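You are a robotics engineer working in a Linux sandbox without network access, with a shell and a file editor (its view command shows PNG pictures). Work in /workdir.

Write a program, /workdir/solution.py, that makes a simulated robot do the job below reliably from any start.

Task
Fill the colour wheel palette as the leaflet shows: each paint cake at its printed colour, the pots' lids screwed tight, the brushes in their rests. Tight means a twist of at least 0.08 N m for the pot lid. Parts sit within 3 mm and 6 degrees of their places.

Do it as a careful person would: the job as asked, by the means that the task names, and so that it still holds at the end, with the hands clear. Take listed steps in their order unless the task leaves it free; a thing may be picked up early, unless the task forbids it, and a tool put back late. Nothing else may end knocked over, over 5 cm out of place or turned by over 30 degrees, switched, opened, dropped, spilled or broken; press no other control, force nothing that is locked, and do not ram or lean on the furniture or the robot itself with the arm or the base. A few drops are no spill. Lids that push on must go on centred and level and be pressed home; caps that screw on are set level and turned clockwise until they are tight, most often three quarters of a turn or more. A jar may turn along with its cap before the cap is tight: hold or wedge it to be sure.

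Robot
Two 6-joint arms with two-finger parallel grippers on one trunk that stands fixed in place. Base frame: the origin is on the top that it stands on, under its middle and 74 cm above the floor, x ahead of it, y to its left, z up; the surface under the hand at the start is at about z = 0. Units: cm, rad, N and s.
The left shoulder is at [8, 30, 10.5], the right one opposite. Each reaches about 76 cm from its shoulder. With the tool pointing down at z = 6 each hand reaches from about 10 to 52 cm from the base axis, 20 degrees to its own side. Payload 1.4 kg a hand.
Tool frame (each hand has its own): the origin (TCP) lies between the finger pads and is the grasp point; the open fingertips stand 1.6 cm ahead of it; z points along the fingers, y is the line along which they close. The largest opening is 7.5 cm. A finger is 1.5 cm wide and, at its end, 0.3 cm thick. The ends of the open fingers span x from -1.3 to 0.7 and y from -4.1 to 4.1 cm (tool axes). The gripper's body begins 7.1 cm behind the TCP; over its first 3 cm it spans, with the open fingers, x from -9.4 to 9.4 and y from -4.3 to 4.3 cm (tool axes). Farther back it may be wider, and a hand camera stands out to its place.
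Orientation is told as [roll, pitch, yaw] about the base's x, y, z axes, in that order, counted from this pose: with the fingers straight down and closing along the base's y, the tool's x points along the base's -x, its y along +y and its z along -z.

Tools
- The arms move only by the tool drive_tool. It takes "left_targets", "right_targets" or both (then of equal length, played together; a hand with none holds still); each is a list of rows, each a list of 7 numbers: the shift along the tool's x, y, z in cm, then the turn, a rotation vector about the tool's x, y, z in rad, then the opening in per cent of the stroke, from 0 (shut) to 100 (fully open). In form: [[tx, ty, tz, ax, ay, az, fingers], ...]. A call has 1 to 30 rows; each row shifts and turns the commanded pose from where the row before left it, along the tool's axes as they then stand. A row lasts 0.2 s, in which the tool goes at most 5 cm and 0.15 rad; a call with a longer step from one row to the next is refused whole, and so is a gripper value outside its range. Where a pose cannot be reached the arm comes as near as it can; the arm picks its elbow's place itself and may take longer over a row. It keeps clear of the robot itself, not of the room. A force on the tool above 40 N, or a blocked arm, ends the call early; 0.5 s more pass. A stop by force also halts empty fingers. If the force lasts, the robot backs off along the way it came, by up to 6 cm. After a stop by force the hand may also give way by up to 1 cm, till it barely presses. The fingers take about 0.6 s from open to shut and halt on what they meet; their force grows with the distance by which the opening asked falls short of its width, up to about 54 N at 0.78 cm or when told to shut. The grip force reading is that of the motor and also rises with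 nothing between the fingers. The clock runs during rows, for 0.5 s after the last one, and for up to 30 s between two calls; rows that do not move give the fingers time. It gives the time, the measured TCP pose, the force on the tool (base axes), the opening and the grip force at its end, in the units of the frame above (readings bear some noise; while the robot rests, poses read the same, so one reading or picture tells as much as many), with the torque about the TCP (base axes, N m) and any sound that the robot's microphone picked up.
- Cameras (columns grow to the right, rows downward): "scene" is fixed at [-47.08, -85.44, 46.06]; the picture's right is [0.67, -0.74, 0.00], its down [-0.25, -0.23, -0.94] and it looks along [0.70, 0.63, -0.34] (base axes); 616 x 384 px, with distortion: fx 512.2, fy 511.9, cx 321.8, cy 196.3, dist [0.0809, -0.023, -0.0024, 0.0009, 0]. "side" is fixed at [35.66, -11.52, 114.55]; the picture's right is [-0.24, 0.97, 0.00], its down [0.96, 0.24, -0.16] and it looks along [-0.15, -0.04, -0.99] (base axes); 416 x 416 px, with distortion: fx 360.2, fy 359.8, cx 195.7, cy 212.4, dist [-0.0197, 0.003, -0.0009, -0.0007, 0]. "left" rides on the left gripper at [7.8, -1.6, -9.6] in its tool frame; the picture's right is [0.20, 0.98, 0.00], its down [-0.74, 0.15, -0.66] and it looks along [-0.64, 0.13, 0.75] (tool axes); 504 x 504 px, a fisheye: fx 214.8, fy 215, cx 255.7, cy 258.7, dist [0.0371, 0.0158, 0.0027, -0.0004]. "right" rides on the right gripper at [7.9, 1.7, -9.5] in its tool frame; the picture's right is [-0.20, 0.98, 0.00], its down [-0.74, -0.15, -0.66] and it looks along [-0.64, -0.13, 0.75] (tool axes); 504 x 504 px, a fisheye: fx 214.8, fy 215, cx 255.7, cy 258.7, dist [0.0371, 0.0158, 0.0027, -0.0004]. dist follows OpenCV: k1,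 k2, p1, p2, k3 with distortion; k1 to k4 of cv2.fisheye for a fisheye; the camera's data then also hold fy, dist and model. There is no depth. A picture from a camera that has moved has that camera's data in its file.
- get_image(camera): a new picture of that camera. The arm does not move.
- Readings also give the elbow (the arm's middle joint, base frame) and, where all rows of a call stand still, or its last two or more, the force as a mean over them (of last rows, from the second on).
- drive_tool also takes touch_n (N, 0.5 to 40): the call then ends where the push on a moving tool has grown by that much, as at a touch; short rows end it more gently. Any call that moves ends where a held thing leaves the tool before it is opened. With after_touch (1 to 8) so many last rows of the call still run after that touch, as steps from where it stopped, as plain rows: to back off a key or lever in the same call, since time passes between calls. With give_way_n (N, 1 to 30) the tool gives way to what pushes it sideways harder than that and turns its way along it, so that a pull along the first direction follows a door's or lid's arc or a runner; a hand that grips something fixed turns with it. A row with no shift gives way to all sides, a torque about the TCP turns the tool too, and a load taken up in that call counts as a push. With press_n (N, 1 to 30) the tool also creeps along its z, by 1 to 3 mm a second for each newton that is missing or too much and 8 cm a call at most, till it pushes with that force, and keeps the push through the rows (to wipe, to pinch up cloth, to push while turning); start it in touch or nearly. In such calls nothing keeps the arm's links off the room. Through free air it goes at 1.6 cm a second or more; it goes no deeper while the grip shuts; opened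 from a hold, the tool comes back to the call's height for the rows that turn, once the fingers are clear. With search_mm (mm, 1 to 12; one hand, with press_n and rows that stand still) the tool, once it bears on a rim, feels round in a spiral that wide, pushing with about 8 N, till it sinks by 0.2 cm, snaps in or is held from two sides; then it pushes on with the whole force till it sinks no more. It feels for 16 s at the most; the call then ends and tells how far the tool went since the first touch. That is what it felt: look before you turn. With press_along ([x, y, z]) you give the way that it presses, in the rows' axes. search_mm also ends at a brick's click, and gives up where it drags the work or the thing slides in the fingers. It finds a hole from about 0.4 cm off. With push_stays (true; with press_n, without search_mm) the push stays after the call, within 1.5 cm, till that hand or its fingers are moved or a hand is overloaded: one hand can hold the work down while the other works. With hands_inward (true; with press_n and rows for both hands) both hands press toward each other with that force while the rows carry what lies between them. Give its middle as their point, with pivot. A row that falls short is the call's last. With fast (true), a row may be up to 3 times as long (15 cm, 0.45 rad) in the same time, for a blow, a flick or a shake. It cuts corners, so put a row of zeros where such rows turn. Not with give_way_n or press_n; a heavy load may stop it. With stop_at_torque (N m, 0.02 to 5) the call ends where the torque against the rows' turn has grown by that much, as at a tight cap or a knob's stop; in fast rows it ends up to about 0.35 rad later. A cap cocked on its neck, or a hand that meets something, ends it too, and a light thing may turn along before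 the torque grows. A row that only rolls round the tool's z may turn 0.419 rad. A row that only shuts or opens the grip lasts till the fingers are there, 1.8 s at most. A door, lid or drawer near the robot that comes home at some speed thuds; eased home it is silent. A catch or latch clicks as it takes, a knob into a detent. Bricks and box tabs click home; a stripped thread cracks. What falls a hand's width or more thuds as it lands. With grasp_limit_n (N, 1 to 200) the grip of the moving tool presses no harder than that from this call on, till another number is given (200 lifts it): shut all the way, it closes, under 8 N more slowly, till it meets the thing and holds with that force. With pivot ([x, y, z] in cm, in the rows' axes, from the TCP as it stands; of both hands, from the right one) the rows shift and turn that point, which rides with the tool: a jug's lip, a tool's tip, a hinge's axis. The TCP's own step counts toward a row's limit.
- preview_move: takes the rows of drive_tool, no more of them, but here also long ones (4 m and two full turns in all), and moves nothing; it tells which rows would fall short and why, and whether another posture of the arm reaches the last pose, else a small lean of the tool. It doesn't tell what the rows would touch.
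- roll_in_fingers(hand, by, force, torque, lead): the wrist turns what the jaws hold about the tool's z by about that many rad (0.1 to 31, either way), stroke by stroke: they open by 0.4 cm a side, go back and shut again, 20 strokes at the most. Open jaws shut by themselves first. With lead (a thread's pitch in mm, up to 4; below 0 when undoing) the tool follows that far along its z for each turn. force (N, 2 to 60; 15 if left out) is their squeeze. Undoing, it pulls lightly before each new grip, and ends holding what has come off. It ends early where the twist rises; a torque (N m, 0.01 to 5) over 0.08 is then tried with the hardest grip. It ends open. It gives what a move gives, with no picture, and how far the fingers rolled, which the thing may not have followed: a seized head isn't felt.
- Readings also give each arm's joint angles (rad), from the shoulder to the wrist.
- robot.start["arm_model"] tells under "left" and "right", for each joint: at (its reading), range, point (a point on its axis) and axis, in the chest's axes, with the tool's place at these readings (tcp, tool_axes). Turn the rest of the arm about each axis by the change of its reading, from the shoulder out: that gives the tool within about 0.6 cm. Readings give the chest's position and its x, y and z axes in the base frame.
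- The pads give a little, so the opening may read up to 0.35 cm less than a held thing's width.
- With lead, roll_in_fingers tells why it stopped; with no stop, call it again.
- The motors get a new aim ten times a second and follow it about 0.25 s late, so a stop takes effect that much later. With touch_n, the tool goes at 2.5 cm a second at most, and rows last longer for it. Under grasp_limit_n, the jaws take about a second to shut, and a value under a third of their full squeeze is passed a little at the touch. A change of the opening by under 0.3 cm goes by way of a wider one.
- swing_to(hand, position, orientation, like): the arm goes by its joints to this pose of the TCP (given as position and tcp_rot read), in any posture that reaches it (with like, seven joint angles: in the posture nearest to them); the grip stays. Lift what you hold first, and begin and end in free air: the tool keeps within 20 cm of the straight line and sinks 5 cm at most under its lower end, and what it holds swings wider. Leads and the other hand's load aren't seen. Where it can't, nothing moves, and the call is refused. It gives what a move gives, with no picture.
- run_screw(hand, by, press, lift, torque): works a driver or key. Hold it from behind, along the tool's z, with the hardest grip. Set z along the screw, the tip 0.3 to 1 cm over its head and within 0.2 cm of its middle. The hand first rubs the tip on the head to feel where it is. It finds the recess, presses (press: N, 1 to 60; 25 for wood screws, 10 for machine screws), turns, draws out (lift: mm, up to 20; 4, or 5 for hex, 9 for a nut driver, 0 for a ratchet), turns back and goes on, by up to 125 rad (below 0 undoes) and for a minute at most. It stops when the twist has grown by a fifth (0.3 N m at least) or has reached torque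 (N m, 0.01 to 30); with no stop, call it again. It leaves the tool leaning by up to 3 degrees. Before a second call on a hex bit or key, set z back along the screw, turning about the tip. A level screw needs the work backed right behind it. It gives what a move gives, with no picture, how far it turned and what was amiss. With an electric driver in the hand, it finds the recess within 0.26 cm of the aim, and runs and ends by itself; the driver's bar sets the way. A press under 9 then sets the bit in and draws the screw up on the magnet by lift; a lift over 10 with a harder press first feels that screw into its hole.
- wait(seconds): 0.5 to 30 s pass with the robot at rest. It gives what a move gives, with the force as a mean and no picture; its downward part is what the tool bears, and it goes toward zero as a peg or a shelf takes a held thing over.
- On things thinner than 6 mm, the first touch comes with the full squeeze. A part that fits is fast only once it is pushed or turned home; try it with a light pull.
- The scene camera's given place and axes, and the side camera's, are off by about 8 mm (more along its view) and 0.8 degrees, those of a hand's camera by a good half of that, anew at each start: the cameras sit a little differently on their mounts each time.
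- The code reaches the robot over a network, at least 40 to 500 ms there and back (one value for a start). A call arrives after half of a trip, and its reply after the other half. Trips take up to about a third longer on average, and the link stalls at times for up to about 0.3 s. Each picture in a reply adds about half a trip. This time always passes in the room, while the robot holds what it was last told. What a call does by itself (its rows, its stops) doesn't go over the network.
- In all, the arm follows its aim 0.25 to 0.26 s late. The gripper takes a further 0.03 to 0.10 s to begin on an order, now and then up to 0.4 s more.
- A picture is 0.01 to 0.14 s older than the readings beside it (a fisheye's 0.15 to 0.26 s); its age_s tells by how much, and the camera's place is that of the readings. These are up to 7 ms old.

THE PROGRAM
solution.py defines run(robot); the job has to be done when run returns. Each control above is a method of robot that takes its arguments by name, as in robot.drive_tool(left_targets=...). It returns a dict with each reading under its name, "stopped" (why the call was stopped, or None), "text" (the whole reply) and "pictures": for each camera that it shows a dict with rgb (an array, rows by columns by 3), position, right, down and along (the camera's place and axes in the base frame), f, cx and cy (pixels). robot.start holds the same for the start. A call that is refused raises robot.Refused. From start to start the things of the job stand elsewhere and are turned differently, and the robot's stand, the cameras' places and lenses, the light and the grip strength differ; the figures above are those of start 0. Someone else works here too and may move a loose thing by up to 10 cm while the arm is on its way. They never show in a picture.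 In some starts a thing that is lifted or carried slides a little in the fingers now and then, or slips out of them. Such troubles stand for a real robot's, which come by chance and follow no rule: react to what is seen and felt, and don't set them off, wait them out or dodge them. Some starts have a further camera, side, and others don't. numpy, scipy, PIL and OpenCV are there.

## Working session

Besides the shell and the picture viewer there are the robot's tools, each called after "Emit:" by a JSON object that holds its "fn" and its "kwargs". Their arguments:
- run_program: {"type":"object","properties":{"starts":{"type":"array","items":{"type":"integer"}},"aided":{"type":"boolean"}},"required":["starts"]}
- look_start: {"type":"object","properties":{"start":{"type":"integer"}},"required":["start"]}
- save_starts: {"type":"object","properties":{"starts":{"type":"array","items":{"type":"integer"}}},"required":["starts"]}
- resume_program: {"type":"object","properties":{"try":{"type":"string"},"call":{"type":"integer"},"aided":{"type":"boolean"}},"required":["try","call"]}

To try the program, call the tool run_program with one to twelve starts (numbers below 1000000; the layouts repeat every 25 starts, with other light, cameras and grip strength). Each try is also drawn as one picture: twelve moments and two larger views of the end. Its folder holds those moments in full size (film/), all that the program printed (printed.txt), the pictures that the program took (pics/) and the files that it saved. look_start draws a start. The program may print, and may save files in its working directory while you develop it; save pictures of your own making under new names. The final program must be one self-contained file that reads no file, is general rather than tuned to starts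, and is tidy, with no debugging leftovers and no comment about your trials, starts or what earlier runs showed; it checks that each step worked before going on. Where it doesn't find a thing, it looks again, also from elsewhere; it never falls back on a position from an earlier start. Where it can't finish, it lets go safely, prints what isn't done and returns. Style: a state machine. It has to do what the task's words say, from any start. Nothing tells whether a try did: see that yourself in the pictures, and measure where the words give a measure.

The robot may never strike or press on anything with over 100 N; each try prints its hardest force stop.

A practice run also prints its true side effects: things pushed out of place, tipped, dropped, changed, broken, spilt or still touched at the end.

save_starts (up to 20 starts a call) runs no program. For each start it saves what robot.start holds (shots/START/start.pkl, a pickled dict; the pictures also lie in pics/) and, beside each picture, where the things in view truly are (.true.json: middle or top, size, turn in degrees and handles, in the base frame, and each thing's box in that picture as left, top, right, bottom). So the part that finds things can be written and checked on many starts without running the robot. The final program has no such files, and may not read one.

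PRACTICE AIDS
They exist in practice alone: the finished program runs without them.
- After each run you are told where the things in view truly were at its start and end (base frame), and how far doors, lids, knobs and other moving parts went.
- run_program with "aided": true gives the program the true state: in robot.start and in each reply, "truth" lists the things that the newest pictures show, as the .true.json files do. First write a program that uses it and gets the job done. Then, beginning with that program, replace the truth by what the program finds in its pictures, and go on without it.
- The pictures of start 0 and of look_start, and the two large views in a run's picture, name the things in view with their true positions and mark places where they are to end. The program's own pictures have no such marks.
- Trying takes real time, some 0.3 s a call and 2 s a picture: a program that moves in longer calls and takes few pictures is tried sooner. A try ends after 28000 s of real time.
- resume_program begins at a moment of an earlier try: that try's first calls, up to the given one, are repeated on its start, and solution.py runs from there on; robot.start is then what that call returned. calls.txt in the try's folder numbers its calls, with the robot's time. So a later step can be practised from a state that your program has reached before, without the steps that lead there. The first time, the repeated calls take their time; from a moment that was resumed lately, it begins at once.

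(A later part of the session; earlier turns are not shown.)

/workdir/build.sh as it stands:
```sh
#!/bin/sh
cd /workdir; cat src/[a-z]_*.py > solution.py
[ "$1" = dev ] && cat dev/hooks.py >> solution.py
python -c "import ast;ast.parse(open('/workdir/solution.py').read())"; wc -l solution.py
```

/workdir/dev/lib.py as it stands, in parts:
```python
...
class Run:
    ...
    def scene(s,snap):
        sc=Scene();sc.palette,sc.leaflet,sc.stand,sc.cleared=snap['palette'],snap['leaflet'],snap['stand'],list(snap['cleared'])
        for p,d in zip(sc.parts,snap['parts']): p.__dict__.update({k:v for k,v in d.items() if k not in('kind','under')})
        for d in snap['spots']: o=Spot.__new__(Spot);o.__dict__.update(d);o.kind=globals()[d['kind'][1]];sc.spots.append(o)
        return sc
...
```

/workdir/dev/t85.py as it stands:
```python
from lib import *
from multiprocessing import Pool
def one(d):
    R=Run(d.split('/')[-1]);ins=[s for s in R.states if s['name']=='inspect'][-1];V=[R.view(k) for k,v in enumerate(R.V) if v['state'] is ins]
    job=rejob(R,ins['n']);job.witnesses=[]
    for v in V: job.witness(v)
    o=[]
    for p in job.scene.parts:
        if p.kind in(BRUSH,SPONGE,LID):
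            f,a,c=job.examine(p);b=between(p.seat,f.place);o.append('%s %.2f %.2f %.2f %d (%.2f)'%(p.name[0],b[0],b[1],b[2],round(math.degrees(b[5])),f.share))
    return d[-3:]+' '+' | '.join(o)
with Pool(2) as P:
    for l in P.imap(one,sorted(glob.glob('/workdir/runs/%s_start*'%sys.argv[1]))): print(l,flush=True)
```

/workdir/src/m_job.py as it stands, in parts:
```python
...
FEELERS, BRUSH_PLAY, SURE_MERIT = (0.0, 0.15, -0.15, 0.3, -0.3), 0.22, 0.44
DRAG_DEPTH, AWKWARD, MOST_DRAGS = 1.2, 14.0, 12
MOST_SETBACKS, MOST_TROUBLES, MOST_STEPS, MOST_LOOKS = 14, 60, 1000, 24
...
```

```bash
cd /workdir; cat src/k_plans.py; cat dev/hooks.py; tail -20 solution.py
```

```text
# ------------------------------------------------------------------ choosing how to take and put a part

PITCHES = np.radians((0, 10, 20, 30, 38, 45, 50, -10, -20, -30))
PICK_ROOM, PUT_ROOM = 1.3, 0.7


def hover_for_pick(kind):
    return max(kind.height, 0.5) - kind.tips + 2.0


def hover_for_put(kind):
    return kind.rim + 1.0


def posture_costs(linkage, tools, hover, opening, solids):
    """How awkward each tool pose is: it has to be in reach and clear, also when raised to hover."""
    joints = np.array([linkage.joints(shifted(tools, rise * UP)) for rise in (0.3, hover)])
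    room = linkage.room(joints).min(0)
    costs, able = np.full(room.shape, np.inf), room > 0.07
    body = Body(linkage, opening)
    gaps = body.gaps(joints[:, able], solids).min(0)
    gaps = np.where(body.radii > 1.3, gaps / 2 - 0.05, gaps)
    awkward = np.log1p(np.exp((0.7 - gaps) / 0.25).sum(-1) / 4) + 0.06 / room[able]
    awkward += np.interp(joints[0, able, 2], (0.3, 0.8, 1.15), (3.0, 0.5, 0.0)) + 1.5 * linkage.dislike(joints[1, able])
    costs[able] = np.where(gaps.min(-1) > 0.15, awkward + np.square(joints[0, able]) @ (0, 0, 0, 0, 0.6, 0.06), np.inf)
    return costs


class Hand:
    """The ways in which one arm can hold a kind of part, among the given obstacles."""

    def __init__(self, arm, kind, solids):
        self.arm, self.kind, self.solids = arm, kind, solids
        pitches, ways = np.array(list(itertools.product(PITCHES, kind.ways))).T
        self.offer(np.array(list(map(kind.grip, pitches, ways))), pitches, ways)

    def offer(self, grips, pitches, ways):
        self.grips, self.pitches, self.ways = grips, pitches, ways
        self.widths = np.where(abs(np.sin(ways)) > 0.5, 2 * self.kind.hull[:, 0].max(), self.kind.width)
        return self

    def holding(self, move):
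        """Keep to the one way in which the part now sits in the fingers."""
        return self.offer(shifted(inv(self.arm.hold), 0.2 * UP)[None], np.zeros(1), np.array([move.way]))

    def by_the_middle(self):
        """Take the part by its middle, from whichever side; this is for one that does not stand upright."""
        angles, ways = np.array(list(itertools.product(np.radians(np.arange(0, 360, 4)), self.kind.ways))).T
        grips = pose(self.kind.middle, about(2, ways) @ about(1, angles) @ TOOL_DOWN) @ flat(0, 0, 0.4 - FINGER_END)
        return self.offer(grips, np.zeros(len(ways)), ways)

    def costs(self, places, hover, room):
        """For each grip and each of some poses of the part, what it costs to hold it there."""
        tools = places @ self.grips[:, None]
        costs, downward = np.full(tools.shape[:2], np.inf), tools[..., 2, 2] < -0.3
        for width in set(self.widths):
            some = downward & (self.widths == width)[:, None]
            costs[some] = posture_costs(self.arm.linkage, tools[some], hover, width + room, self.solids)
        return costs + (1.2 * self.pitches ** 2 + 0.3 * (self.widths - self.kind.width))[:, None]

    def pick_costs(self, place):
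        return self.costs(place @ self.kind.turns, hover_for_pick(self.kind), PICK_ROOM)

    def put_costs(self, place):
        return self.costs(place @ self.kind.turns, hover_for_put(self.kind), PUT_ROOM)

    def seat_costs(self, palette, part):
        """As put_costs, but the camera has to see the palette, and a lid has to turn on from there."""
        place = palette @ part.seat
        costs = self.put_costs(place) + 3.0 * (self.pitches[:, None] + 0.05) ** 2
        cameras = place @ self.kind.turns @ self.grips[:, None] @ self.arm.linkage.mount
        points = carry(inv(cameras), carry(palette, PALETTE.lines[::20, 0]))
        seen = ((unit(points)[..., 2] > 0.5) & (unit(points)[..., 1] < 0.3)).mean(-1)
        costs += 0.25 / (seen + 0.01)
        if self.kind is LID:
            costs = np.mean([np.roll(costs, k, 1) for k in (0, 0, 0, 1, 2, 3, 4, 5, 6)], 0)
            costs += 8 * self.pitches[:, None] ** 2
        if self.kind is SPONGE:
            costs += 20 * np.maximum(self.pitches - 0.55, 0)[:, None]
        if self.kind.round:
            costs += 25 * np.maximum(-self.pitches - 0.18, 0)[:, None]
        return costs


class Move:
    """One arm takes a part from a place and puts it at another; both are turned to suit the grip."""

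    def __init__(self, hand, source, pick_costs, goal, put_costs, final):
        totals = pick_costs.min(1) + put_costs.min(1)
        k = totals.argmin()
        self.arm, self.grip, self.width, self.way = hand.arm, hand.grips[k], hand.widths[k], hand.ways[k]
        self.source = source @ hand.kind.turns[pick_costs[k].argmin()]
        self.turn = hand.kind.turns[put_costs[k].argmin()]
        self.goal, self.final, self.cost = goal @ self.turn, final, totals[k]
        self.opening = self.width + PICK_ROOM


def overhangs(scene, points):
    """How far points lie outside the area in which things have stood, and so may lie beyond the table's edge."""
    known = [s.middle for s in scene.spots] + [Linkage(side).foot[:3, 3] for side in SIDES]
    known += list(carry(scene.palette, outline(*BOARD_HALF, 0.1, 8.0)[0])) + scene.cleared
    hull = cv2.convexHull(np.array(known, np.float32)[:, :2].copy())
    return np.array([-cv2.pointPolygonTest(hull, tuple(point[:2]), True) for point in points])


def free_places(scene, spot, near, count):
    """Places on the table, well clear of everything, where a part may be set down for a while."""
    points = scene.table_points(2.0)
    points = points[overhangs(scene, points) < 0]
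    yaws = np.radians((0, 45, 90, 135) if spot.kind is BRUSH else (0,))
    places = np.concatenate([pose(points * (1, 1, 0) + spot.kind.floor * UP, about(2, yaw_of(spot.place) + yaw))
                             for yaw in yaws])
    gaps = Solids(scene.furniture() + scene.things(spot)).gap(carry(places, spot.kind.hull)).min(1)
    liking = np.minimum(gaps, 3.5) - 0.08 * np.mean([norm(places[:, :3, 3] - point) for point in near], 0)
    chosen = []
    for k in np.argsort(-liking):
        if gaps[k] > 1.8 and all(norm((places[k] - other)[:3] * (3, 3, 0, 1)).sum() > 4.5 for other in chosen):
            chosen.append(places[k])
            if len(chosen) == count:
                break
    return chosen


def plan_righting(scene, hands, spot):
    """The move that takes a toppled part to a free place of the table, and turns it toward upright on the way.

    One that is let go at a small lean falls upright; one that lies upside down is first put on its side.
    """
    kind, moves = spot.kind, []
    leans = [lean for lean in np.radians((0, 25, -25, 88, -88, 97, -97, 180)) if abs(lean) < tilt_of(spot.place) + 0.1]
    rotations = np.array([about(2, yaw) @ about(1, lean) @ about(2, -way)
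                          for lean in leans for way in kind.ways for yaw in ALL_ROUND[::2]])
    rests = pose(np.outer(-(kind.hull @ rotations[:, 2].T).min(0), UP), rotations)
    penalties = np.interp(rotations[:, 2, 2], (-1.0, -0.13, 0.04, 0.9, 1.0), (30.0, 15.0, 12.0, 1.5, 0.0))
    for hand in hands:
        picks = hand.by_the_middle().pick_costs(spot.place)
        for place in free_places(scene, spot, [hand.arm.linkage.base[:3, 3], scene.palette[:3, 3]], 5):
            goals = shifted(rests, place[:3, 3])
            puts = hand.costs(goals, hover_for_put(kind), PUT_ROOM)
            cramped = 12.0 - 0.5 * (puts < 6.0).sum(0)
            puts += penalties + np.maximum(cramped, 0.0) * (penalties > 10)
            best = (picks.min(1)[:, None] + puts).min(0).argmin()
            moves.append(Move(hand, spot.place, picks, goals[best], puts[:, [best]], False))
    return min(moves, key=lambda move: move.cost)


def plan_move(scene, hands, part, spot, working):
    """The next move for a part: straight to its place, or first to where it is better taken from."""
    if spot.kind is not BRUSH and tilt_of(spot.place) > 0.8:
        return plan_righting(scene, hands, spot)
    picks = [hand.pick_costs(spot.place) + 0.15 * (hand.arm is not working) for hand in hands]
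    seats = [hand.seat_costs(scene.palette, part) for hand in hands]
    seat = scene.palette @ part.seat
    moves = [Move(hand, spot.place, pick, seat, put + (np.inf if spot.astray else 0.0), True)
             for hand, pick, put in zip(hands, picks, seats)]
    bounds = min(pick.min() for pick in picks) + min(put.min() for put in seats) + 3.5
    if min(move.cost for move in moves) > bounds:
        takers = [hand.arm.linkage.base[:3, 3] for hand, costs in zip(hands * 2, picks + seats) if costs.min() < np.inf]
        for place in free_places(scene, spot, takers + [spot.middle], 16):
            onward = min(Move(hand, place, hand.pick_costs(place), seat, put, True).cost
                         for hand, put in zip(hands, seats) if put.min() < np.inf)
            for hand, pick in zip(hands, picks):
                if pick.min() < np.inf and onward < np.inf:
                    moves.append(Move(hand, spot.place, pick, place, hand.put_costs(place), False))
                    moves[-1].cost += onward + 0.5
    return min(moves, key=lambda move: move.cost)


class Drag:
    """Shut fingertips, pressed on a part that no hand can take, draw it to where one can."""

    LEANS = np.array([about(2, heading) @ about(1, -tilt) @ about(2, roll) @ TOOL_DOWN
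                      for tilt in np.radians((0, 15, 30, 45, 56, 63, 68))
                      for heading in np.radians(np.arange(0, 360, 30) if tilt else [0])
                      for roll in np.radians(np.arange(0, 360, 30))])

    def __init__(self, hand, spot, shift, onward):
        linkage, way = hand.arm.linkage, unit(shift)
        outward = unit((spot.middle - linkage.base[:3, 3]) * (1, 1, 0))
        rotations = about(2, math.atan2(outward[1], outward[0])) @ self.LEANS
        top = np.r_[spot.middle[:2], carry(spot.place, spot.kind.hull)[:, 2].max()]
        touches = [(offset, 0.0) for offset in (0.4 * way, -0.5 * way, 0.4 * way - 0.7 * outward)]
        if spot.kind is SPONGE:
            touches = [(offset, 0.0) for offset in (-way, -way - 0.7 * outward, -0.7 * outward, -1.2 * outward)]
        elif way @ outward < -0.6:
            # Fingers that reach past the far rim hook the part, where on its top they may slide off.
            touches.insert(0, (spot.kind.width / 2 * unit(outward - way), 1.2))
        for rank, (offset, beyond) in enumerate(touches):
            # A sponge clings to the table as much as to the fingers, so it follows only half of a stroke.
            self.stroke = way * (3.4 - 1.6 * offset @ way) if spot.kind is SPONGE else shift
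            tips = top + offset + np.outer(FINGER_FRONT * abs(rotations[:, 2, 0]), UP)
            tools = pose(tips, rotations) @ flat(0, 0, beyond - FINGER_END)
            costs = posture_costs(linkage, tools, hover_for_pick(spot.kind), 0.0, hand.solids)
            costs[beyond * (rotations[:, :, 2] @ outward - 0.45) < 0] = np.inf
            able = costs < np.inf
            for share in (0.5, 1.0):
                onward_tools = shifted(tools[able], share * self.stroke)
                costs[able] += posture_costs(linkage, onward_tools, 2.0, 0.0, hand.solids) / 2
            self.tool, self.cost = tools[costs.argmin()], costs.min() + onward + 0.5 * rank - 4.0 * beyond
            if self.cost < np.inf:
                break
        self.arm, self.source, self.opening = hand.arm, spot.place, 0.0
        self.grip, self.shift = inv(self.source) @ self.tool, self.stroke / (2 if spot.kind is SPONGE else 1)


def plan_drag(scene, hands, spot):
    """The best way to draw a part out, or None."""
    things, hull = Solids(scene.furniture() + scene.things(spot)), carry(spot.place, spot.kind.hull)
    choices = []
    for way, length in itertools.product(about(2, np.arange(32) * math.pi / 16)[:, :, 0], np.arange(3.5, 16, 1.5)):
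        along = np.linspace(0, length, 12)
        gaps = things.gap(hull + along[:, None, None] * way).min(1)
        squeeze = (np.minimum(gaps[0] + 0.3 * along, 2.0) - gaps).max()
        if squeeze < 1.5 and gaps.min() > min(gaps[0] - 0.2, 0.4):
            costs = [hand.pick_costs(shifted(spot.place, length * way)).min() for hand in hands]
            outside = max(overhangs(scene, [spot.middle + length * way])[0], 0.0)
            choices.append((min(costs) + 0.25 * length + 2.0 * squeeze + 1.5 * outside, length * way))
    choices = sorted((choice for choice in choices if choice[0] < np.inf), key=lambda choice: choice[0])
    drags = [Drag(hand, spot, shift, cost) for cost, shift in choices[:12] for hand in hands]
    return min((drag for drag in drags if drag.cost < np.inf), key=lambda drag: drag.cost, default=None)


_se=Linkage.set_errors
def _set(self,e): self.errors=e;_se(self,e)
Linkage.set_errors=_set


import pickle as _pk, time as _tm, traceback as _tb, copy as _cp
class Logged:
    def __init__(s,r): s._r=r; s.log=[]; s.start=r.start; s.Refused=r.Refused; s.n=0; s.t=0; s.log.append(('start',{},s._cl(r.start)))
    def _cl(s,r): return {k:(v if k!='pictures' else {c:{a:b for a,b in p.items() if a!='rgb'} for c,p in v.items()}) for k,v in r.items()}
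    def __getattr__(s,n):
        f=getattr(s._r,n)
        def g(**kw):
            t=_tm.time(); r=f(**kw); s.n+=1; s.t=r.get('time_s',s.t); s.log.append((n,kw,s._cl(r)|{'real':_tm.time()-t,'at':t,'n':s.n})); return r
        return g
def _snap(job):
    def pl(x):
        if isinstance(x,Kind): return ('kind',[k for k in 'CAKE DISH SPONGE BRUSH POT LID'.split() if globals()[k] is x][0])
        if isinstance(x,Arm): return ('arm',x.side)
        return x
    ob=lambda o:None if o is None else {k:(_cp.deepcopy(pl(v)) if k!='under' else None) for k,v in o.__dict__.items()}
    sc=job.scene
    return dict(palette=sc.palette,leaflet=sc.leaflet,stand=sc.stand,cleared=list(sc.cleared),parts=[ob(p) for p in sc.parts],spots=[ob(s) for s in sc.spots],
        arms={s:{k:_cp.deepcopy(pl(v)) for k,v in a.__dict__.items() if k not in('robot','nominal','linkage') and not callable(v)}|dict(lens=a.linkage.lens,errors=a.linkage.errors) for s,a in job.arms.items()},
        arm=job.arm.side,part=None if job.part is None else sc.parts.index(job.part),spot=ob(job.spot),spot_i=sc.spots.index(job.spot) if job.spot in sc.spots else None,move=ob(job.move),local=job.palette,taken=job.taken,misses=job.misses,looks=job.looks,
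        points=job.points if _snap.first else None,unseen=None if job.unseen is None else job.unseen.astype('f2'))
_snap.first=True
_STATES='find_palette calibrate find_leaflet take_stock search choose_part reach grasp carry align insert release set_down check screw recover finish rethink inspect regain_palette'.split()+['drag','seek','centre']
def run(robot):
    robot=Logged(robot);job=Job(robot);t=_tm.time();tr=open('trace.txt','w')
    def T(*a): print(robot.n,round(robot.t),*a,file=tr,flush=True)
    globals()['_T']=T
    np.set_printoptions(precision=3,suppress=True,linewidth=200)
    for name in _STATES:
        def wrap(name=name,f=getattr(job,name)):
            robot.log.append(('state',dict(name=name,n=robot.n,snap=_snap(job)),None));_snap.first=job.points is None
            T(name,job.part and job.part.name,job.arm.side)
            try: r=f()
            except Exception as e: T('   !!',repr(e),'' if isinstance(e,Setback) else _tb.format_exc());raise
            if name=='choose_part' and r==job.reach and isinstance(job.move,Drag): T('   drag',job.part.name,job.move.arm.side,round(job.move.cost,1),job.move.shift,job.move.tool[:3,2],job.spot.middle)
            elif name=='choose_part' and r==job.reach: T('   plan',job.part.name,job.move.arm.side,'final',job.move.final,'cost',round(job.move.cost,1),'pitch',round(math.degrees(math.asin((flat(0,0,0,-job.move.way)@job.move.grip)[0,2]))),job.spot.middle,'tilt %d>%d'%(math.degrees(tilt_of(job.move.source)),math.degrees(tilt_of(job.move.goal))) if job.spot.fallen else '')
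            if name=='grasp': T('   opening',job.arm.opening,between(inv(job.move.grip),job.arm.hold))
            return r
        setattr(job,name,wrap)
    look=Arm.look
    def lk(arm):
        v=look(arm);robot.log.append(('view',dict(side=arm.side,joints=arm.joints,opening=arm.opening,hold=_cp.deepcopy(arm.hold) if arm.kind else None,n=robot.n),None));return v
    Arm.look=lk
    drive=Arm.drive
    def dr(arm,rows,**k):
        q0=arm.joints
        try: return drive(arm,rows,**k)
        finally: robot.log.append(('note',dict(side=arm.side,q0=q0,q=arm.joints,aim=arm.aim,sense=arm.sense,leads=arm.leads.copy(),n=robot.n),None))
    Arm.drive=dr
    settle=Arm.settle
    def st(arm,goal,point,*a,**k):
        b=between(goal,arm.tool@point);n=robot.n;settle(arm,goal,point,*a,**k);T('   settle',b[:3],'->',between(goal,arm.tool@point),robot.n-n)
    Arm.settle=st
    tl=job.turn_lid
    def turn_lid(*a):
        r=tl(*a);T('   turned',round(job.part.turned,1),job.arm.twist);return r
    job.turn_lid=turn_lid
    cf,tn=job.confirm,job.take_note
    def confirm(s,v):
        a=s.score;r=cf(s,v);T('   suspect %.2f>%.2f tilt %d'%(a,s.score,math.degrees(tilt_of(s.place))),carry(s.place,job.part.kind.middle));return r
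    def take_note(p):
        part=job.part;r=tn(p);m=carry(p,part.kind.middle)
        t=[t for n,kw,x in robot.log[-40:] if n=='get_image' for t in x.get('truth',[]) if t['name'].startswith(dict(dish='mixing',pot='water').get(part.name,part.name))]
        t=t and min(t,key=lambda t:norm(np.array(t['centre'])-m))
        T('   found',part.name,m,'tilt %d'%math.degrees(tilt_of(p)),'seated' if part.seated else '',t and ('true',np.round(t['centre'],1),t.get('tilt')));return r
    job.confirm,job.take_note=confirm,take_note
    sl,sp,ex=job.see_load,job.see_palette,job.examine
    def see_load(view):
        h=job.taken;r=sl(view);T('   load',r,between(h,job.arm.hold));return r
    def see_palette(view,*a):
        p=job.scene.palette;r=sp(view,*a);T('   palette',None if r is None else between(p,r),'' if job.arm.kind is None or r is None else between(r@job.part.seat@job.move.turn,view.tool@job.arm.hold));return r
    def examine(part):
        r=ex(part);T('   verdict',part.name,'%.2f %.2f'%(r[0].share,r[0].merit),r[2],r[1] and ('%.2f'%r[1].merit,between(part.seat,r[1].place)));return r
    job.see_load,job.see_palette,job.examine=see_load,see_palette,examine
    try:
        if '_prepare' in globals(): _prepare(job)
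        job.run()
    except Exception: _tb.print_exc()
    finally:
        _pk.dump(robot.log,open('log.pkl','wb'))
        print('real',round(_tm.time()-t),'cpu',round(_tm.process_time()),'calls',robot.n,'pics',sum(n=='get_image' for n,_,_ in robot.log))
    def see_load(view):
        h=job.taken;r=sl(view);T('   load',r,between(h,job.arm.hold));return r
    def see_palette(view,*a):
        p=job.scene.palette;r=sp(view,*a);T('   palette',None if r is None else between(p,r),'' if job.arm.kind is None or r is None else between(r@job.part.seat@job.move.turn,view.tool@job.arm.hold));return r
    def examine(part):
        r=ex(part);T('   verdict',part.name,'%.2f %.2f'%(r[0].share,r[0].merit),r[2],r[1] and ('%.2f'%r[1].merit,between(part.seat,r[1].place)));return r
    job.see_load,job.see_palette,job.examine=see_load,see_palette,examine
    try:
        if '_prepare' in globals(): _prepare(job)
        job.run()
    except Exception: _tb.print_exc()
    finally:
        _pk.dump(robot.log,open('log.pkl','wb'))
        print('real',round(_tm.time()-t),'cpu',round(_tm.process_time()),'calls',robot.n,'pics',sum(n=='get_image' for n,_,_ in robot.log))


def _prepare(job):
    for p in job.scene.parts:
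        if p.name not in ('pot','lid'): p.setbacks=99
    job.inspections=9
```

```bash
cd /workdir; sed -n 286,442p src/m_job.py
```

```text
        spot = Spot(kind, place, np.array(kind.colours[part.name]), 0.05, True)
        others = scene.whereabouts().values()
        scene.spots = [other for other in scene.spots if other in others or not other.overlaps(spot)]
        part.lost, seat, home = None, scene.palette @ part.seat, self.at_home(place)
        if home and kind is not LID:
            fit, askew, _ = self.examine(part)
            part.seated = askew is None and fit.merit > SURE_MERIT
            if part.seated:
                return self.choose_part
        elif place[2, 3] < kind.floor + 0.45 and (kind is BRUSH or tilt_of(place) < 0.13):
            spot.place, spot.fallen = level(place, kind.floor), kind is BRUSH
        scene.spots.append(spot)
        if home and part.turned:
            self.spot, spot.place = spot, seat
            self.move.source = seat @ self.move.turn
            return self.reach
        part.turned = 0.0
        return self.choose_part

    # -- states: one part after another

    def choose_part(self):
        self.part = None
        if self.worn_out():
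            return self.finish
        due = [part for part in self.scene.parts if not part.seated and part.setbacks < MOST_SETBACKS]
        due.sort(key=lambda part: part.setbacks > MOST_SETBACKS / 2)
        found = self.scene.whereabouts()
        missing = [part for part in due if part not in found]
        due = [part for part in due if part in found and (part.under is None or part.under.seated)]
        if missing and not due and self.looks >= MOST_LOOKS and missing[0].lost is None:
            missing[0].lost = self.missed
        self.part = next((part for part in missing if part.lost is not None), None)
        if self.part is not None:
            return self.seek
        if missing and self.looks < MOST_LOOKS:
            return self.search
        if not due:
            self.inspections += 1
            return self.inspect if self.inspections < 4 else self.finish
        self.part = due[0]
        twins = [found[part] for part in found if part.name == self.part.name]
        plans = []
        for spot in [spot for spot in twins if spot.fallen] or twins:
            hands = [Hand(arm, spot.kind, self.obstacles(arm, spot)) for arm in self.arms.values()]
            move = plan_move(self.scene, hands, self.part, spot, self.arm)
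            awkward = move.cost == np.inf if spot.astray else move.cost > AWKWARD - 1.5 * spot.fumbles
            if awkward and spot.kind is not BRUSH and self.part.drags < MOST_DRAGS:
                drag = plan_drag(self.scene, hands, spot)
                move = drag if drag and drag.cost < move.cost + 1.5 * spot.fumbles else move
            plans.append((move, spot))
        self.move, self.spot = min(plans, key=lambda plan: plan[0].cost + 20 * isinstance(plan[0], Drag))
        if self.move.cost == np.inf:
            self.part.setbacks += 3
            self.forget_spot()
            raise Setback("no hand can take it to its place")
        return self.reach

    def reach(self):
        """Hover over the part and see exactly where it lies."""
        arm, move, spot = self.move.arm, self.move, self.spot
        self.use(arm)
        arm.open_to(move.opening)
        self.go(arm.linkage.joints(shifted(move.source @ move.grip, hover_for_pick(spot.kind) * UP)))
        view, was = arm.look(), spot.middle
        others = Solids(self.scene.things(spot, stand=spot.kind is not BRUSH))
        if spot.astray:
            starts = spread_round(move.source, x=(1.2, 0.2), y=(1.2, 0.2), z=(0.6, 0.3))
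            fit = fit_fallen(view, spot.kind, starts, others)
        else:
            fit = refit(view, spot.kind, move.source, others)
        colour = colour_of(view, spot.kind, fit.place, Solids(self.scene.furniture()))
        settled = fit.share > 0.62 and (colour is None or likeness(colour, spot.kind.colours[self.part.name]) > 0.2)
        self.observe(view, spot if settled else None)
        if not settled and not spot.fallen and spot in self.scene.spots and norm(spot.middle - was) > 0.8:
            return self.choose_part
        if spot not in self.scene.spots or fit.share < 0.5:
            self.forget_spot()
            raise Setback("it is no longer where it was seen")
        found = self.scene.whereabouts()
        if all(found[part] is not spot for part in found if part.name == self.part.name):
            return self.choose_part
        spot.place = fit.place if spot.astray else level(fit.place, spot.place[2, 3])
        spot.coarse = min(spot.coarse, grain(view.eye, spot.middle))
        if norm(between(move.source, fit.place) * (1, 1, 0, 2, 2, 5)) > 1.5:
            return self.choose_part
        move.source = fit.place
        return self.drag if isinstance(move, Drag) else self.grasp

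    def drag(self):
        """Press on the part, draw it along the table and see how far it has followed."""
        arm, move = self.arm, self.move
        self.part.drags += 1 if self.spot.kind is SPONGE else 2
        over = pose(carry(move.source, move.grip[:3, 3]) + UP, move.tool[:3, :3])
        above = arm.linkage.joints(over)
        if arm.linkage.room(above) < 0:
            raise Setback("it is out of reach")
        arm.creep([above])
        arm.settle(over @ Arm.TIPS, Arm.TIPS, 0.25)
        down = arm.line(arm.joints, -(1.0 + DRAG_DEPTH) * UP)
        arm.creep(down, 0.6, False)
        arm.creep(down[-1:] + arm.line(down[-1], move.stroke), 0.7, False)
        arm.rise(3.0)
        self.spot.place, self.spot.fumbles, self.spot.trust = shifted(self.spot.place, move.shift), 0, 0.6
        self.observe(arm.look())
        return self.choose_part

    def grasp(self):
        arm, move, kind = self.arm, self.move, self.spot.kind
        tool = move.source @ move.grip
        above = arm.linkage.joints(shifted(tool, (hover_for_pick(kind) - 0.6) * UP))
        path = [above] + arm.line(above, (0.6 - hover_for_pick(kind)) * UP)
        self.spot.fumbles += 1
        if arm.linkage.room(above) < 0 or not arm.can_follow(path):
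            raise Setback("it is out of reach")
        arm.creep(path)
        arm.settle(tool @ Arm.TIPS, Arm.TIPS, 0.15)
        arm.shut(GRIP_FORCE)
        arm.kind, arm.width, arm.hold = kind, move.width, inv(move.grip)
        arm.hold[[0, 2], 3] = (inv(arm.tool) @ move.source)[[0, 2], 3]
        if not arm.holds():
            arm.kind = None
            arm.spread(move.opening)
            raise Setback("the fingers did not get hold of it")
        self.taken, self.misses, self.mishaps, self.spot.fumbles = arm.hold, 0, 0, 0
        self.scene.spots.remove(self.spot)
        if self.part.turned:
            off = (move.source - self.scene.palette @ self.part.seat)[:3, 3]
            self.palette = shifted(self.scene.palette, off * (1, 1, 0))
            return self.screw
        self.scene.cleared.append(self.spot.middle)
        arm.rise(hover_for_pick(kind) - 0.6)
        return self.carry

    def carry(self):
        arm, move = self.arm, self.move
        if arm.holds():
            seat = self.scene.palette @ self.part.seat
            tool = seat @ move.turn @ inv(arm.hold) if move.final else move.goal @ move.grip
            self.go(arm.linkage.joints(shifted(tool, hover_for_put(arm.kind) * UP)))
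        if not arm.holds():
            raise Setback("it slipped out of the fingers")
        return self.align if move.final else self.set_down

    def rethink(self):
        """Choose anew how to put the part, as it now sits in the fingers; or put it aside for a better grip."""
        arm, move, part = self.arm, self.move, self.part
        hand = Hand(arm, arm.kind, self.obstacles(arm)).holding(move)
        costs = hand.seat_costs(self.scene.palette, part)[0]
        hopeful = self.mishaps < 3 and self.misses < len(FEELERS) and not self.worn_out()
        move.final = costs.min() < np.inf and hopeful and not self.spot.astray
        if move.final:
            move.grip, move.turn = inv(arm.hold), arm.kind.turns[costs.argmin()]
            return self.carry
        places = free_places(self.scene, self.spot, [arm.tool[:3, 3], arm.linkage.base[:3, 3]], 16)
        if arm.kind is BRUSH and not self.spot.fallen and self.mishaps < 5:
            places = [self.spot.place]
```

```bash
cd /workdir; ./build.sh dev; cd dev; timeout 500 python mock.py 20 2>&1 | tail -30
```

```text
2818 solution.py
20 cpu 31 sim 1205 calls 494 pics 176 the palette is filled | 
```

```bash
cd /workdir; ./build.sh dev; cat >> solution.py <<'E'


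def _prepare(job):
    for p in job.scene.parts:
        if p.name not in ('pot','lid','sponge'): p.setbacks=99
    job.inspections=9
E
```

```text
2818 solution.py
```

Emit:
{"fn": "run_program", "kwargs": {"starts": [311,361,386,327], "aided": true}}

```text
start 311: the program ran to its end; ended at 686 s after 380 calls; force stops 0; side effects: none; picture: runs/024_start311/film.png
truly, at the start (base frame, cm): colour wheel palette middle [37.3, -9.8, 1.3], turned -45.0 degrees; yellow paint cake middle [20.1, 7.9, 0.9], turned -33.0 degrees; orange paint cake middle [18.6, 1.3, 0.9], turned 125.0 degrees; red paint cake middle [28.2, -28.3, 0.9], turned -64.0 degrees; pink paint cake middle [12.4, 20.7, 0.9], turned -19.0 degrees; purple paint cake middle [-0.2, 11.5, 0.9], turned 13.0 degrees; blue paint cake middle [9.5, -10.2, 0.9], turned -37.0 degrees; teal paint cake middle [55.0, -38.6, 0.9], turned -144.0 degrees; green paint cake middle [36.1, -53.1, 0.9], turned -102.0 degrees; white paint cake middle [26.1, 16.6, 0.9], turned -131.0 degrees; black paint cake middle [28.7, 30.7, 0.9], turned -133.0 degrees; brown paint cake middle [13.7, 11.9, 0.9], turned 176.0 degrees; grey paint cake middle [13.8, -15.0, 0.9], turned -39.0 degrees; mixing dish middle [-1.6, -14.5, 1.0], turned 124.0 degrees; water pot middle [49.0, -31.9, 2.5], turned -57.0 degrees; water pot middle [61.6, -34.8, 2.5], turned -23.0 degrees
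truly, at the end (base frame, cm): colour wheel palette middle [37.3, -9.8, 1.3], turned -45.0 degrees; yellow paint cake middle [20.1, 7.9, 0.9], turned -33.0 degrees; orange paint cake middle [18.6, 1.3, 0.9], turned 125.0 degrees; red paint cake middle [28.2, -28.3, 0.9], turned -64.0 degrees; pink paint cake middle [12.4, 20.7, 0.9], turned -19.0 degrees; purple paint cake middle [-0.2, 11.5, 0.9], turned 13.0 degrees; blue paint cake middle [9.5, -10.2, 0.9], turned -37.0 degrees; teal paint cake middle [55.0, -38.6, 0.9], turned -144.0 degrees; green paint cake middle [36.1, -53.1, 0.9], turned -102.0 degrees; white paint cake middle [26.1, 16.6, 0.9], turned -131.0 degrees; black paint cake middle [28.7, 30.7, 0.9], turned -133.0 degrees; brown paint cake middle [13.7, 11.9, 0.9], turned 176.0 degrees; grey paint cake middle [13.8, -15.0, 0.9], turned -39.0 degrees; mixing dish middle [-1.6, -14.5, 1.0], turned 124.0 degrees; water pot middle [52.7, -11.1, 3.7], turned -47.0 degrees; water pot middle [47.2, -16.6, 3.7], turned 45.0 degrees
not done: pink, red, orange, yellow, green, teal, blue, purple, grey, brown, black, white, dish, brush, brush
real 892 cpu 73 calls 380 pics 69

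start 361: the program ran to its end; ended at 546 s after 294 calls; force stops 0; side effects: none; picture: runs/024_start361/film.png
truly, at the start (base frame, cm): colour wheel palette middle [37.3, -9.8, 1.3], turned -45.0 degrees; yellow paint cake middle [20.1, 7.9, 0.9], turned -33.0 degrees; orange paint cake middle [18.6, 1.3, 0.9], turned 125.0 degrees; red paint cake middle [28.2, -28.3, 0.9], turned -64.0 degrees; pink paint cake middle [12.4, 20.7, 0.9], turned -19.0 degrees; purple paint cake middle [-0.2, 11.5, 0.9], turned 13.0 degrees; blue paint cake middle [9.5, -10.2, 0.9], turned -37.0 degrees; teal paint cake middle [55.0, -38.6, 0.9], turned -144.0 degrees; green paint cake middle [36.1, -53.1, 0.9], turned -102.0 degrees; white paint cake middle [26.1, 16.6, 0.9], turned -131.0 degrees; black paint cake middle [28.7, 30.7, 0.9], turned -133.0 degrees; brown paint cake middle [13.7, 11.9, 0.9], turned 176.0 degrees; grey paint cake middle [13.8, -15.0, 0.9], turned -39.0 degrees; mixing dish middle [-1.6, -14.5, 1.0], turned 124.0 degrees; water pot middle [49.0, -31.9, 2.5], turned -57.0 degrees; water pot middle [61.6, -34.8, 2.5], turned -23.0 degrees
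truly, at the end (base frame, cm): colour wheel palette middle [37.3, -9.8, 1.3], turned -45.0 degrees; yellow paint cake middle [20.1, 7.9, 0.9], turned -33.0 degrees; orange paint cake middle [18.6, 1.3, 0.9], turned 125.0 degrees; red paint cake middle [28.2, -28.3, 0.9], turned -64.0 degrees; pink paint cake middle [12.4, 20.7, 0.9], turned -19.0 degrees; purple paint cake middle [-0.2, 11.5, 0.9], turned 13.0 degrees; blue paint cake middle [9.5, -10.2, 0.9], turned -37.0 degrees; teal paint cake middle [55.0, -38.6, 0.9], turned -144.0 degrees; green paint cake middle [36.1, -53.1, 0.9], turned -102.0 degrees; white paint cake middle [26.1, 16.6, 0.9], turned -131.0 degrees; black paint cake middle [28.7, 30.7, 0.9], turned -133.0 degrees; brown paint cake middle [13.7, 11.9, 0.9], turned 176.0 degrees; grey paint cake middle [13.8, -15.0, 0.9], turned -39.0 degrees; mixing dish middle [-1.6, -14.5, 1.0], turned 124.0 degrees; water pot middle [52.7, -11.2, 3.7], turned -45.0 degrees; water pot middle [47.2, -16.6, 3.7], turned 44.0 degrees
not done: pink, red, orange, yellow, green, teal, blue, purple, grey, brown, black, white, dish, brush, brush
real 686 cpu 43 calls 294 pics 49

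start 386: the program ran to its end; ended at 501 s after 302 calls; force stops 0; side effects: none; picture: runs/024_start386/film.png
truly, at the start (base frame, cm): colour wheel palette middle [37.3, -9.8, 1.3], turned -45.0 degrees; yellow paint cake middle [20.1, 7.9, 0.9], turned -33.0 degrees; orange paint cake middle [18.6, 1.3, 0.9], turned 125.0 degrees; red paint cake middle [28.2, -28.3, 0.9], turned -64.0 degrees; pink paint cake middle [12.4, 20.7, 0.9], turned -19.0 degrees; purple paint cake middle [-0.2, 11.5, 0.9], turned 13.0 degrees; blue paint cake middle [9.5, -10.2, 0.9], turned -37.0 degrees; teal paint cake middle [55.0, -38.6, 0.9], turned -144.0 degrees; green paint cake middle [36.1, -53.1, 0.9], turned -102.0 degrees; white paint cake middle [26.1, 16.6, 0.9], turned -131.0 degrees; black paint cake middle [28.7, 30.7, 0.9], turned -133.0 degrees; brown paint cake middle [13.7, 11.9, 0.9], turned 176.0 degrees; grey paint cake middle [13.8, -15.0, 0.9], turned -39.0 degrees; mixing dish middle [-1.6, -14.5, 1.0], turned 124.0 degrees; water pot middle [49.0, -31.9, 2.5], turned -57.0 degrees; water pot middle [61.6, -34.8, 2.5], turned -23.0 degrees
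truly, at the end (base frame, cm): colour wheel palette middle [37.3, -9.8, 1.3], turned -45.0 degrees; yellow paint cake middle [20.1, 7.9, 0.9], turned -33.0 degrees; orange paint cake middle [18.6, 1.3, 0.9], turned 125.0 degrees; red paint cake middle [28.2, -28.3, 0.9], turned -64.0 degrees; pink paint cake middle [12.4, 20.7, 0.9], turned -19.0 degrees; purple paint cake middle [-0.2, 11.5, 0.9], turned 13.0 degrees; blue paint cake middle [9.5, -10.2, 0.9], turned -37.0 degrees; teal paint cake middle [55.0, -38.6, 0.9], turned -144.0 degrees; green paint cake middle [36.1, -53.1, 0.9], turned -102.0 degrees; white paint cake middle [26.1, 16.6, 0.9], turned -131.0 degrees; black paint cake middle [28.7, 30.7, 0.9], turned -133.0 degrees; brown paint cake middle [13.7, 11.9, 0.9], turned 176.0 degrees; grey paint cake middle [13.8, -15.0, 0.9], turned -39.0 degrees; mixing dish middle [-1.6, -14.5, 1.0], turned 124.0 degrees; water pot middle [52.7, -11.1, 3.7], turned -47.0 degrees; water pot middle [47.1, -16.6, 3.7], turned 43.0 degrees
not done: pink, red, orange, yellow, green, teal, blue, purple, grey, brown, black, white, dish, brush, brush
real 650 cpu 43 calls 302 pics 50

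start 327: the program ran to its end; ended at 911 s after 462 calls; force stops 0; side effects: none; picture: runs/024_start327/film.png
truly, at the start (base frame, cm): colour wheel palette middle [34.4, -18.4, 1.3], turned -43.0 degrees; yellow paint cake middle [19.6, 10.8, 0.9], turned -26.0 degrees; orange paint cake middle [15.9, -4.0, 0.9], turned -48.0 degrees; red paint cake middle [43.6, -42.9, 0.9], turned 143.0 degrees; pink paint cake middle [2.5, 16.5, 0.9], turned -139.0 degrees; purple paint cake middle [-10.8, 1.7, 0.9], turned 10.0 degrees; blue paint cake middle [6.9, -7.0, 0.9], turned 42.0 degrees; teal paint cake middle [39.0, -48.5, 0.9], turned -141.0 degrees; green paint cake middle [49.8, -59.4, 0.9], turned -120.0 degrees; white paint cake middle [19.8, 1.5, 0.9], turned -49.0 degrees; black paint cake middle [10.1, 14.5, 0.9], turned 28.0 degrees; brown paint cake middle [8.8, 2.9, 0.9], turned -63.0 degrees; grey paint cake middle [10.4, -12.6, 0.9], turned 164.0 degrees; mixing dish middle [-2.7, -14.8, 1.0], turned 177.0 degrees; water pot middle [50.7, -37.1, 2.5], turned -10.0 degrees; water pot middle [53.1, -47.9, 2.5], turned -59.0 degrees
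truly, at the end (base frame, cm): colour wheel palette middle [34.4, -18.4, 1.3], turned -43.0 degrees; yellow paint cake middle [19.6, 10.8, 0.9], turned -26.0 degrees; orange paint cake middle [15.9, -4.0, 0.9], turned -48.0 degrees; red paint cake middle [43.6, -42.9, 0.9], turned 143.0 degrees; pink paint cake middle [2.5, 16.5, 0.9], turned -139.0 degrees; purple paint cake middle [-10.8, 1.7, 0.9], turned 10.0 degrees; blue paint cake middle [6.9, -7.0, 0.9], turned 42.0 degrees; teal paint cake middle [39.0, -48.5, 0.9], turned -141.0 degrees; green paint cake middle [49.8, -59.4, 0.9], turned -120.0 degrees; white paint cake middle [19.8, 1.5, 0.9], turned -49.0 degrees; black paint cake middle [10.1, 14.5, 0.9], turned 28.0 degrees; brown paint cake middle [8.8, 2.9, 0.9], turned -63.0 degrees; grey paint cake middle [10.4, -12.6, 0.9], turned 164.0 degrees; mixing dish middle [-2.7, -14.8, 1.0], turned 177.0 degrees; water pot middle [49.8, -19.0, 3.7], turned 46.0 degrees; water pot middle [44.6, -24.8, 3.7], turned 46.0 degrees
sponge: it is no longer where it was seen
not done: pink, red, orange, yellow, green, teal, blue, purple, grey, brown, black, white, dish, brush, brush
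real 1227 cpu 203 calls 462 pics 96
```

```bash
cd /workdir; grep -hE "drag|!!|turned" runs/024_start311/trace.txt | cut -c1-170; echo; grep -hE "drag|!!|turned" runs/024_start361/trace.txt | cut -c1-170; echo;  grep -hE "drag|!!|turned" runs/024_start386/trace.txt | cut -c1-170; echo; grep -hE "drag|!!|turned" runs/024_start327/trace.txt | cut -c1-170; cd dev; python t85.py 024
```

```text
288 506    turned 9.6 0.65
291 509    drag lid right 2.2 [-6.652 -4.445  0.   ] [ 0.89  -0.031 -0.454] [ 76.662 -32.565   0.75 ]
294 515 drag lid right
375 676    turned 9.6 0.5

207 366    turned 9.6 0.45
210 369    drag lid right 2.4 [-6.652 -4.445  0.   ] [ 0.89  -0.032 -0.454] [ 76.774 -32.535   0.75 ]
213 376 drag lid right
289 536    turned 9.6 0.44

213 336    turned 9.5 0.56
216 339    drag lid right 1.8 [-6.652 -4.445  0.   ] [ 0.89  -0.031 -0.454] [ 76.502 -32.624   0.75 ]
219 345 drag lid right
297 493    turned 9.6 0.49

51 90    drag sponge right 11.0 [-2.079 -1.389  0.   ] [ 0.923 -0.092 -0.375] [ 80.355 -37.466   1.075]
54 96 drag sponge right
60 106    drag sponge right 9.8 [-1.057 -0.706  0.   ] [ 0.922 -0.101 -0.375] [ 81.635 -38.339   1.075]
63 110 drag sponge right
70 122    drag sponge right 4.3 [-2.079 -1.389  0.   ] [ 0.916 -0.141 -0.375] [ 78.193 -41.15    1.075]
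73 126    !! Setback('it is no longer where it was seen') 
77 132    drag sponge right 9.3 [-2.079 -1.389  0.   ] [ 0.884 -0.108 -0.454] [ 77.672 -38.747   1.075]
80 138 drag sponge right
258 456    turned 9.6 0.5
321 570    turned 9.7 0.36
334 602    drag sponge right 6.9 [-2.079 -1.389  0.   ] [ 0.884 -0.115 -0.454] [ 76.854 -39.257   1.075]
337 614 drag sponge right
354 660    drag sponge right 5.9 [-2.079 -1.389  0.   ] [ 0.882 -0.126 -0.454] [ 76.003 -40.008   1.075]
357 673 drag sponge right
363 683    drag sponge right 3.5 [-2.5  0.   0. ] [ 0.879 -0.145 -0.454] [ 73.301 -41.124   1.075]
366 688 drag sponge right
382 731    drag sponge right 3.5 [-2.452 -0.488  0.   ] [ 0.881 -0.135 -0.454] [ 73.78  -40.428   1.075]
385 743 drag sponge right
402 791    drag sponge right 3.4 [-2.452 -0.488  0.   ] [ 0.88  -0.14  -0.454] [ 72.766 -40.651   1.075]
405 803 drag sponge rightmultiprocessing.pool.RemoteTraceback: 
"""
Traceback (most recent call last):
  File "/workdir/dev/t85.py", line 4, in one
    R=Run(d.split('/')[-1]);ins=[s for s in R.states if s['name']=='inspect'][-1];V=[R.view(k) for k,v in enumerate(R.V) if v['state'] is ins]
                                ~~~~~~~~~~~~~~~~~~~~~~~~~~~~~~~~~~~~~~~~~~~~~^^^^
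IndexError: list index out of range
"""

The above exception was the direct cause of the following exception:

Traceback (most recent call last):
  File "/workdir/dev/t85.py", line 13, in <module>
    for l in P.imap(one,sorted(glob.glob('/workdir/runs/%s_start*'%sys.argv[1]))): print(l,flush=True)
             ~~~~~~^^^^^^^^^^^^^^^^^^^^^^^^^^^^^^^^^^^^^^^^^^^^^^^^^^^^^^^^^^^^^^
IndexError: list index out of range
```

```bash
cd /workdir; sed -i 's/^DRAG_DEPTH, AWKWARD, MOST_DRAGS = 1.2, 14.0, 12/DRAG_DEPTH, AWKWARD, MOST_DRAGS = 1.2, 14.0, 16/' src/m_job.py; ./build.sh; grep -nE "open\(|pickle|truth|_prepare|start ?[0-9]|trial|TODO|debug" solution.py; awk 'length>120' solution.py; tail -4 solution.py; head -30 solution.py; md5sum solution.py; cp solution.py dev/final_a.py
```

```text
2731 solution.py


def run(robot):
    Job(robot).run()
"""Fill the colour wheel palette as its leaflet shows."""
import copy
import itertools
import math
import re

import cv2
import numpy as np
from scipy.optimize import least_squares, linear_sum_assignment
from scipy.sparse.csgraph import dijkstra
from scipy.spatial.transform import Rotation

# ------------------------------------------------------------------ geometry (cm, rad)

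UP = np.array([0.0, 0.0, 1.0])
TOOL_DOWN = np.diag([-1.0, 1.0, -1.0])


def turn(vector):
    return Rotation.from_rotvec(vector).as_matrix()


def turn_of(matrix):
    return Rotation.from_matrix(matrix).as_rotvec()


def about(axis, angle):
    """Rotation matrices about a coordinate axis, for any array of angles."""
    angle = np.asarray(angle, float)
    i, j = (axis + 1) % 3, (axis + 2) % 3
dd7d430262a7e9b3d3cd6d24142f27a6  solution.py
```

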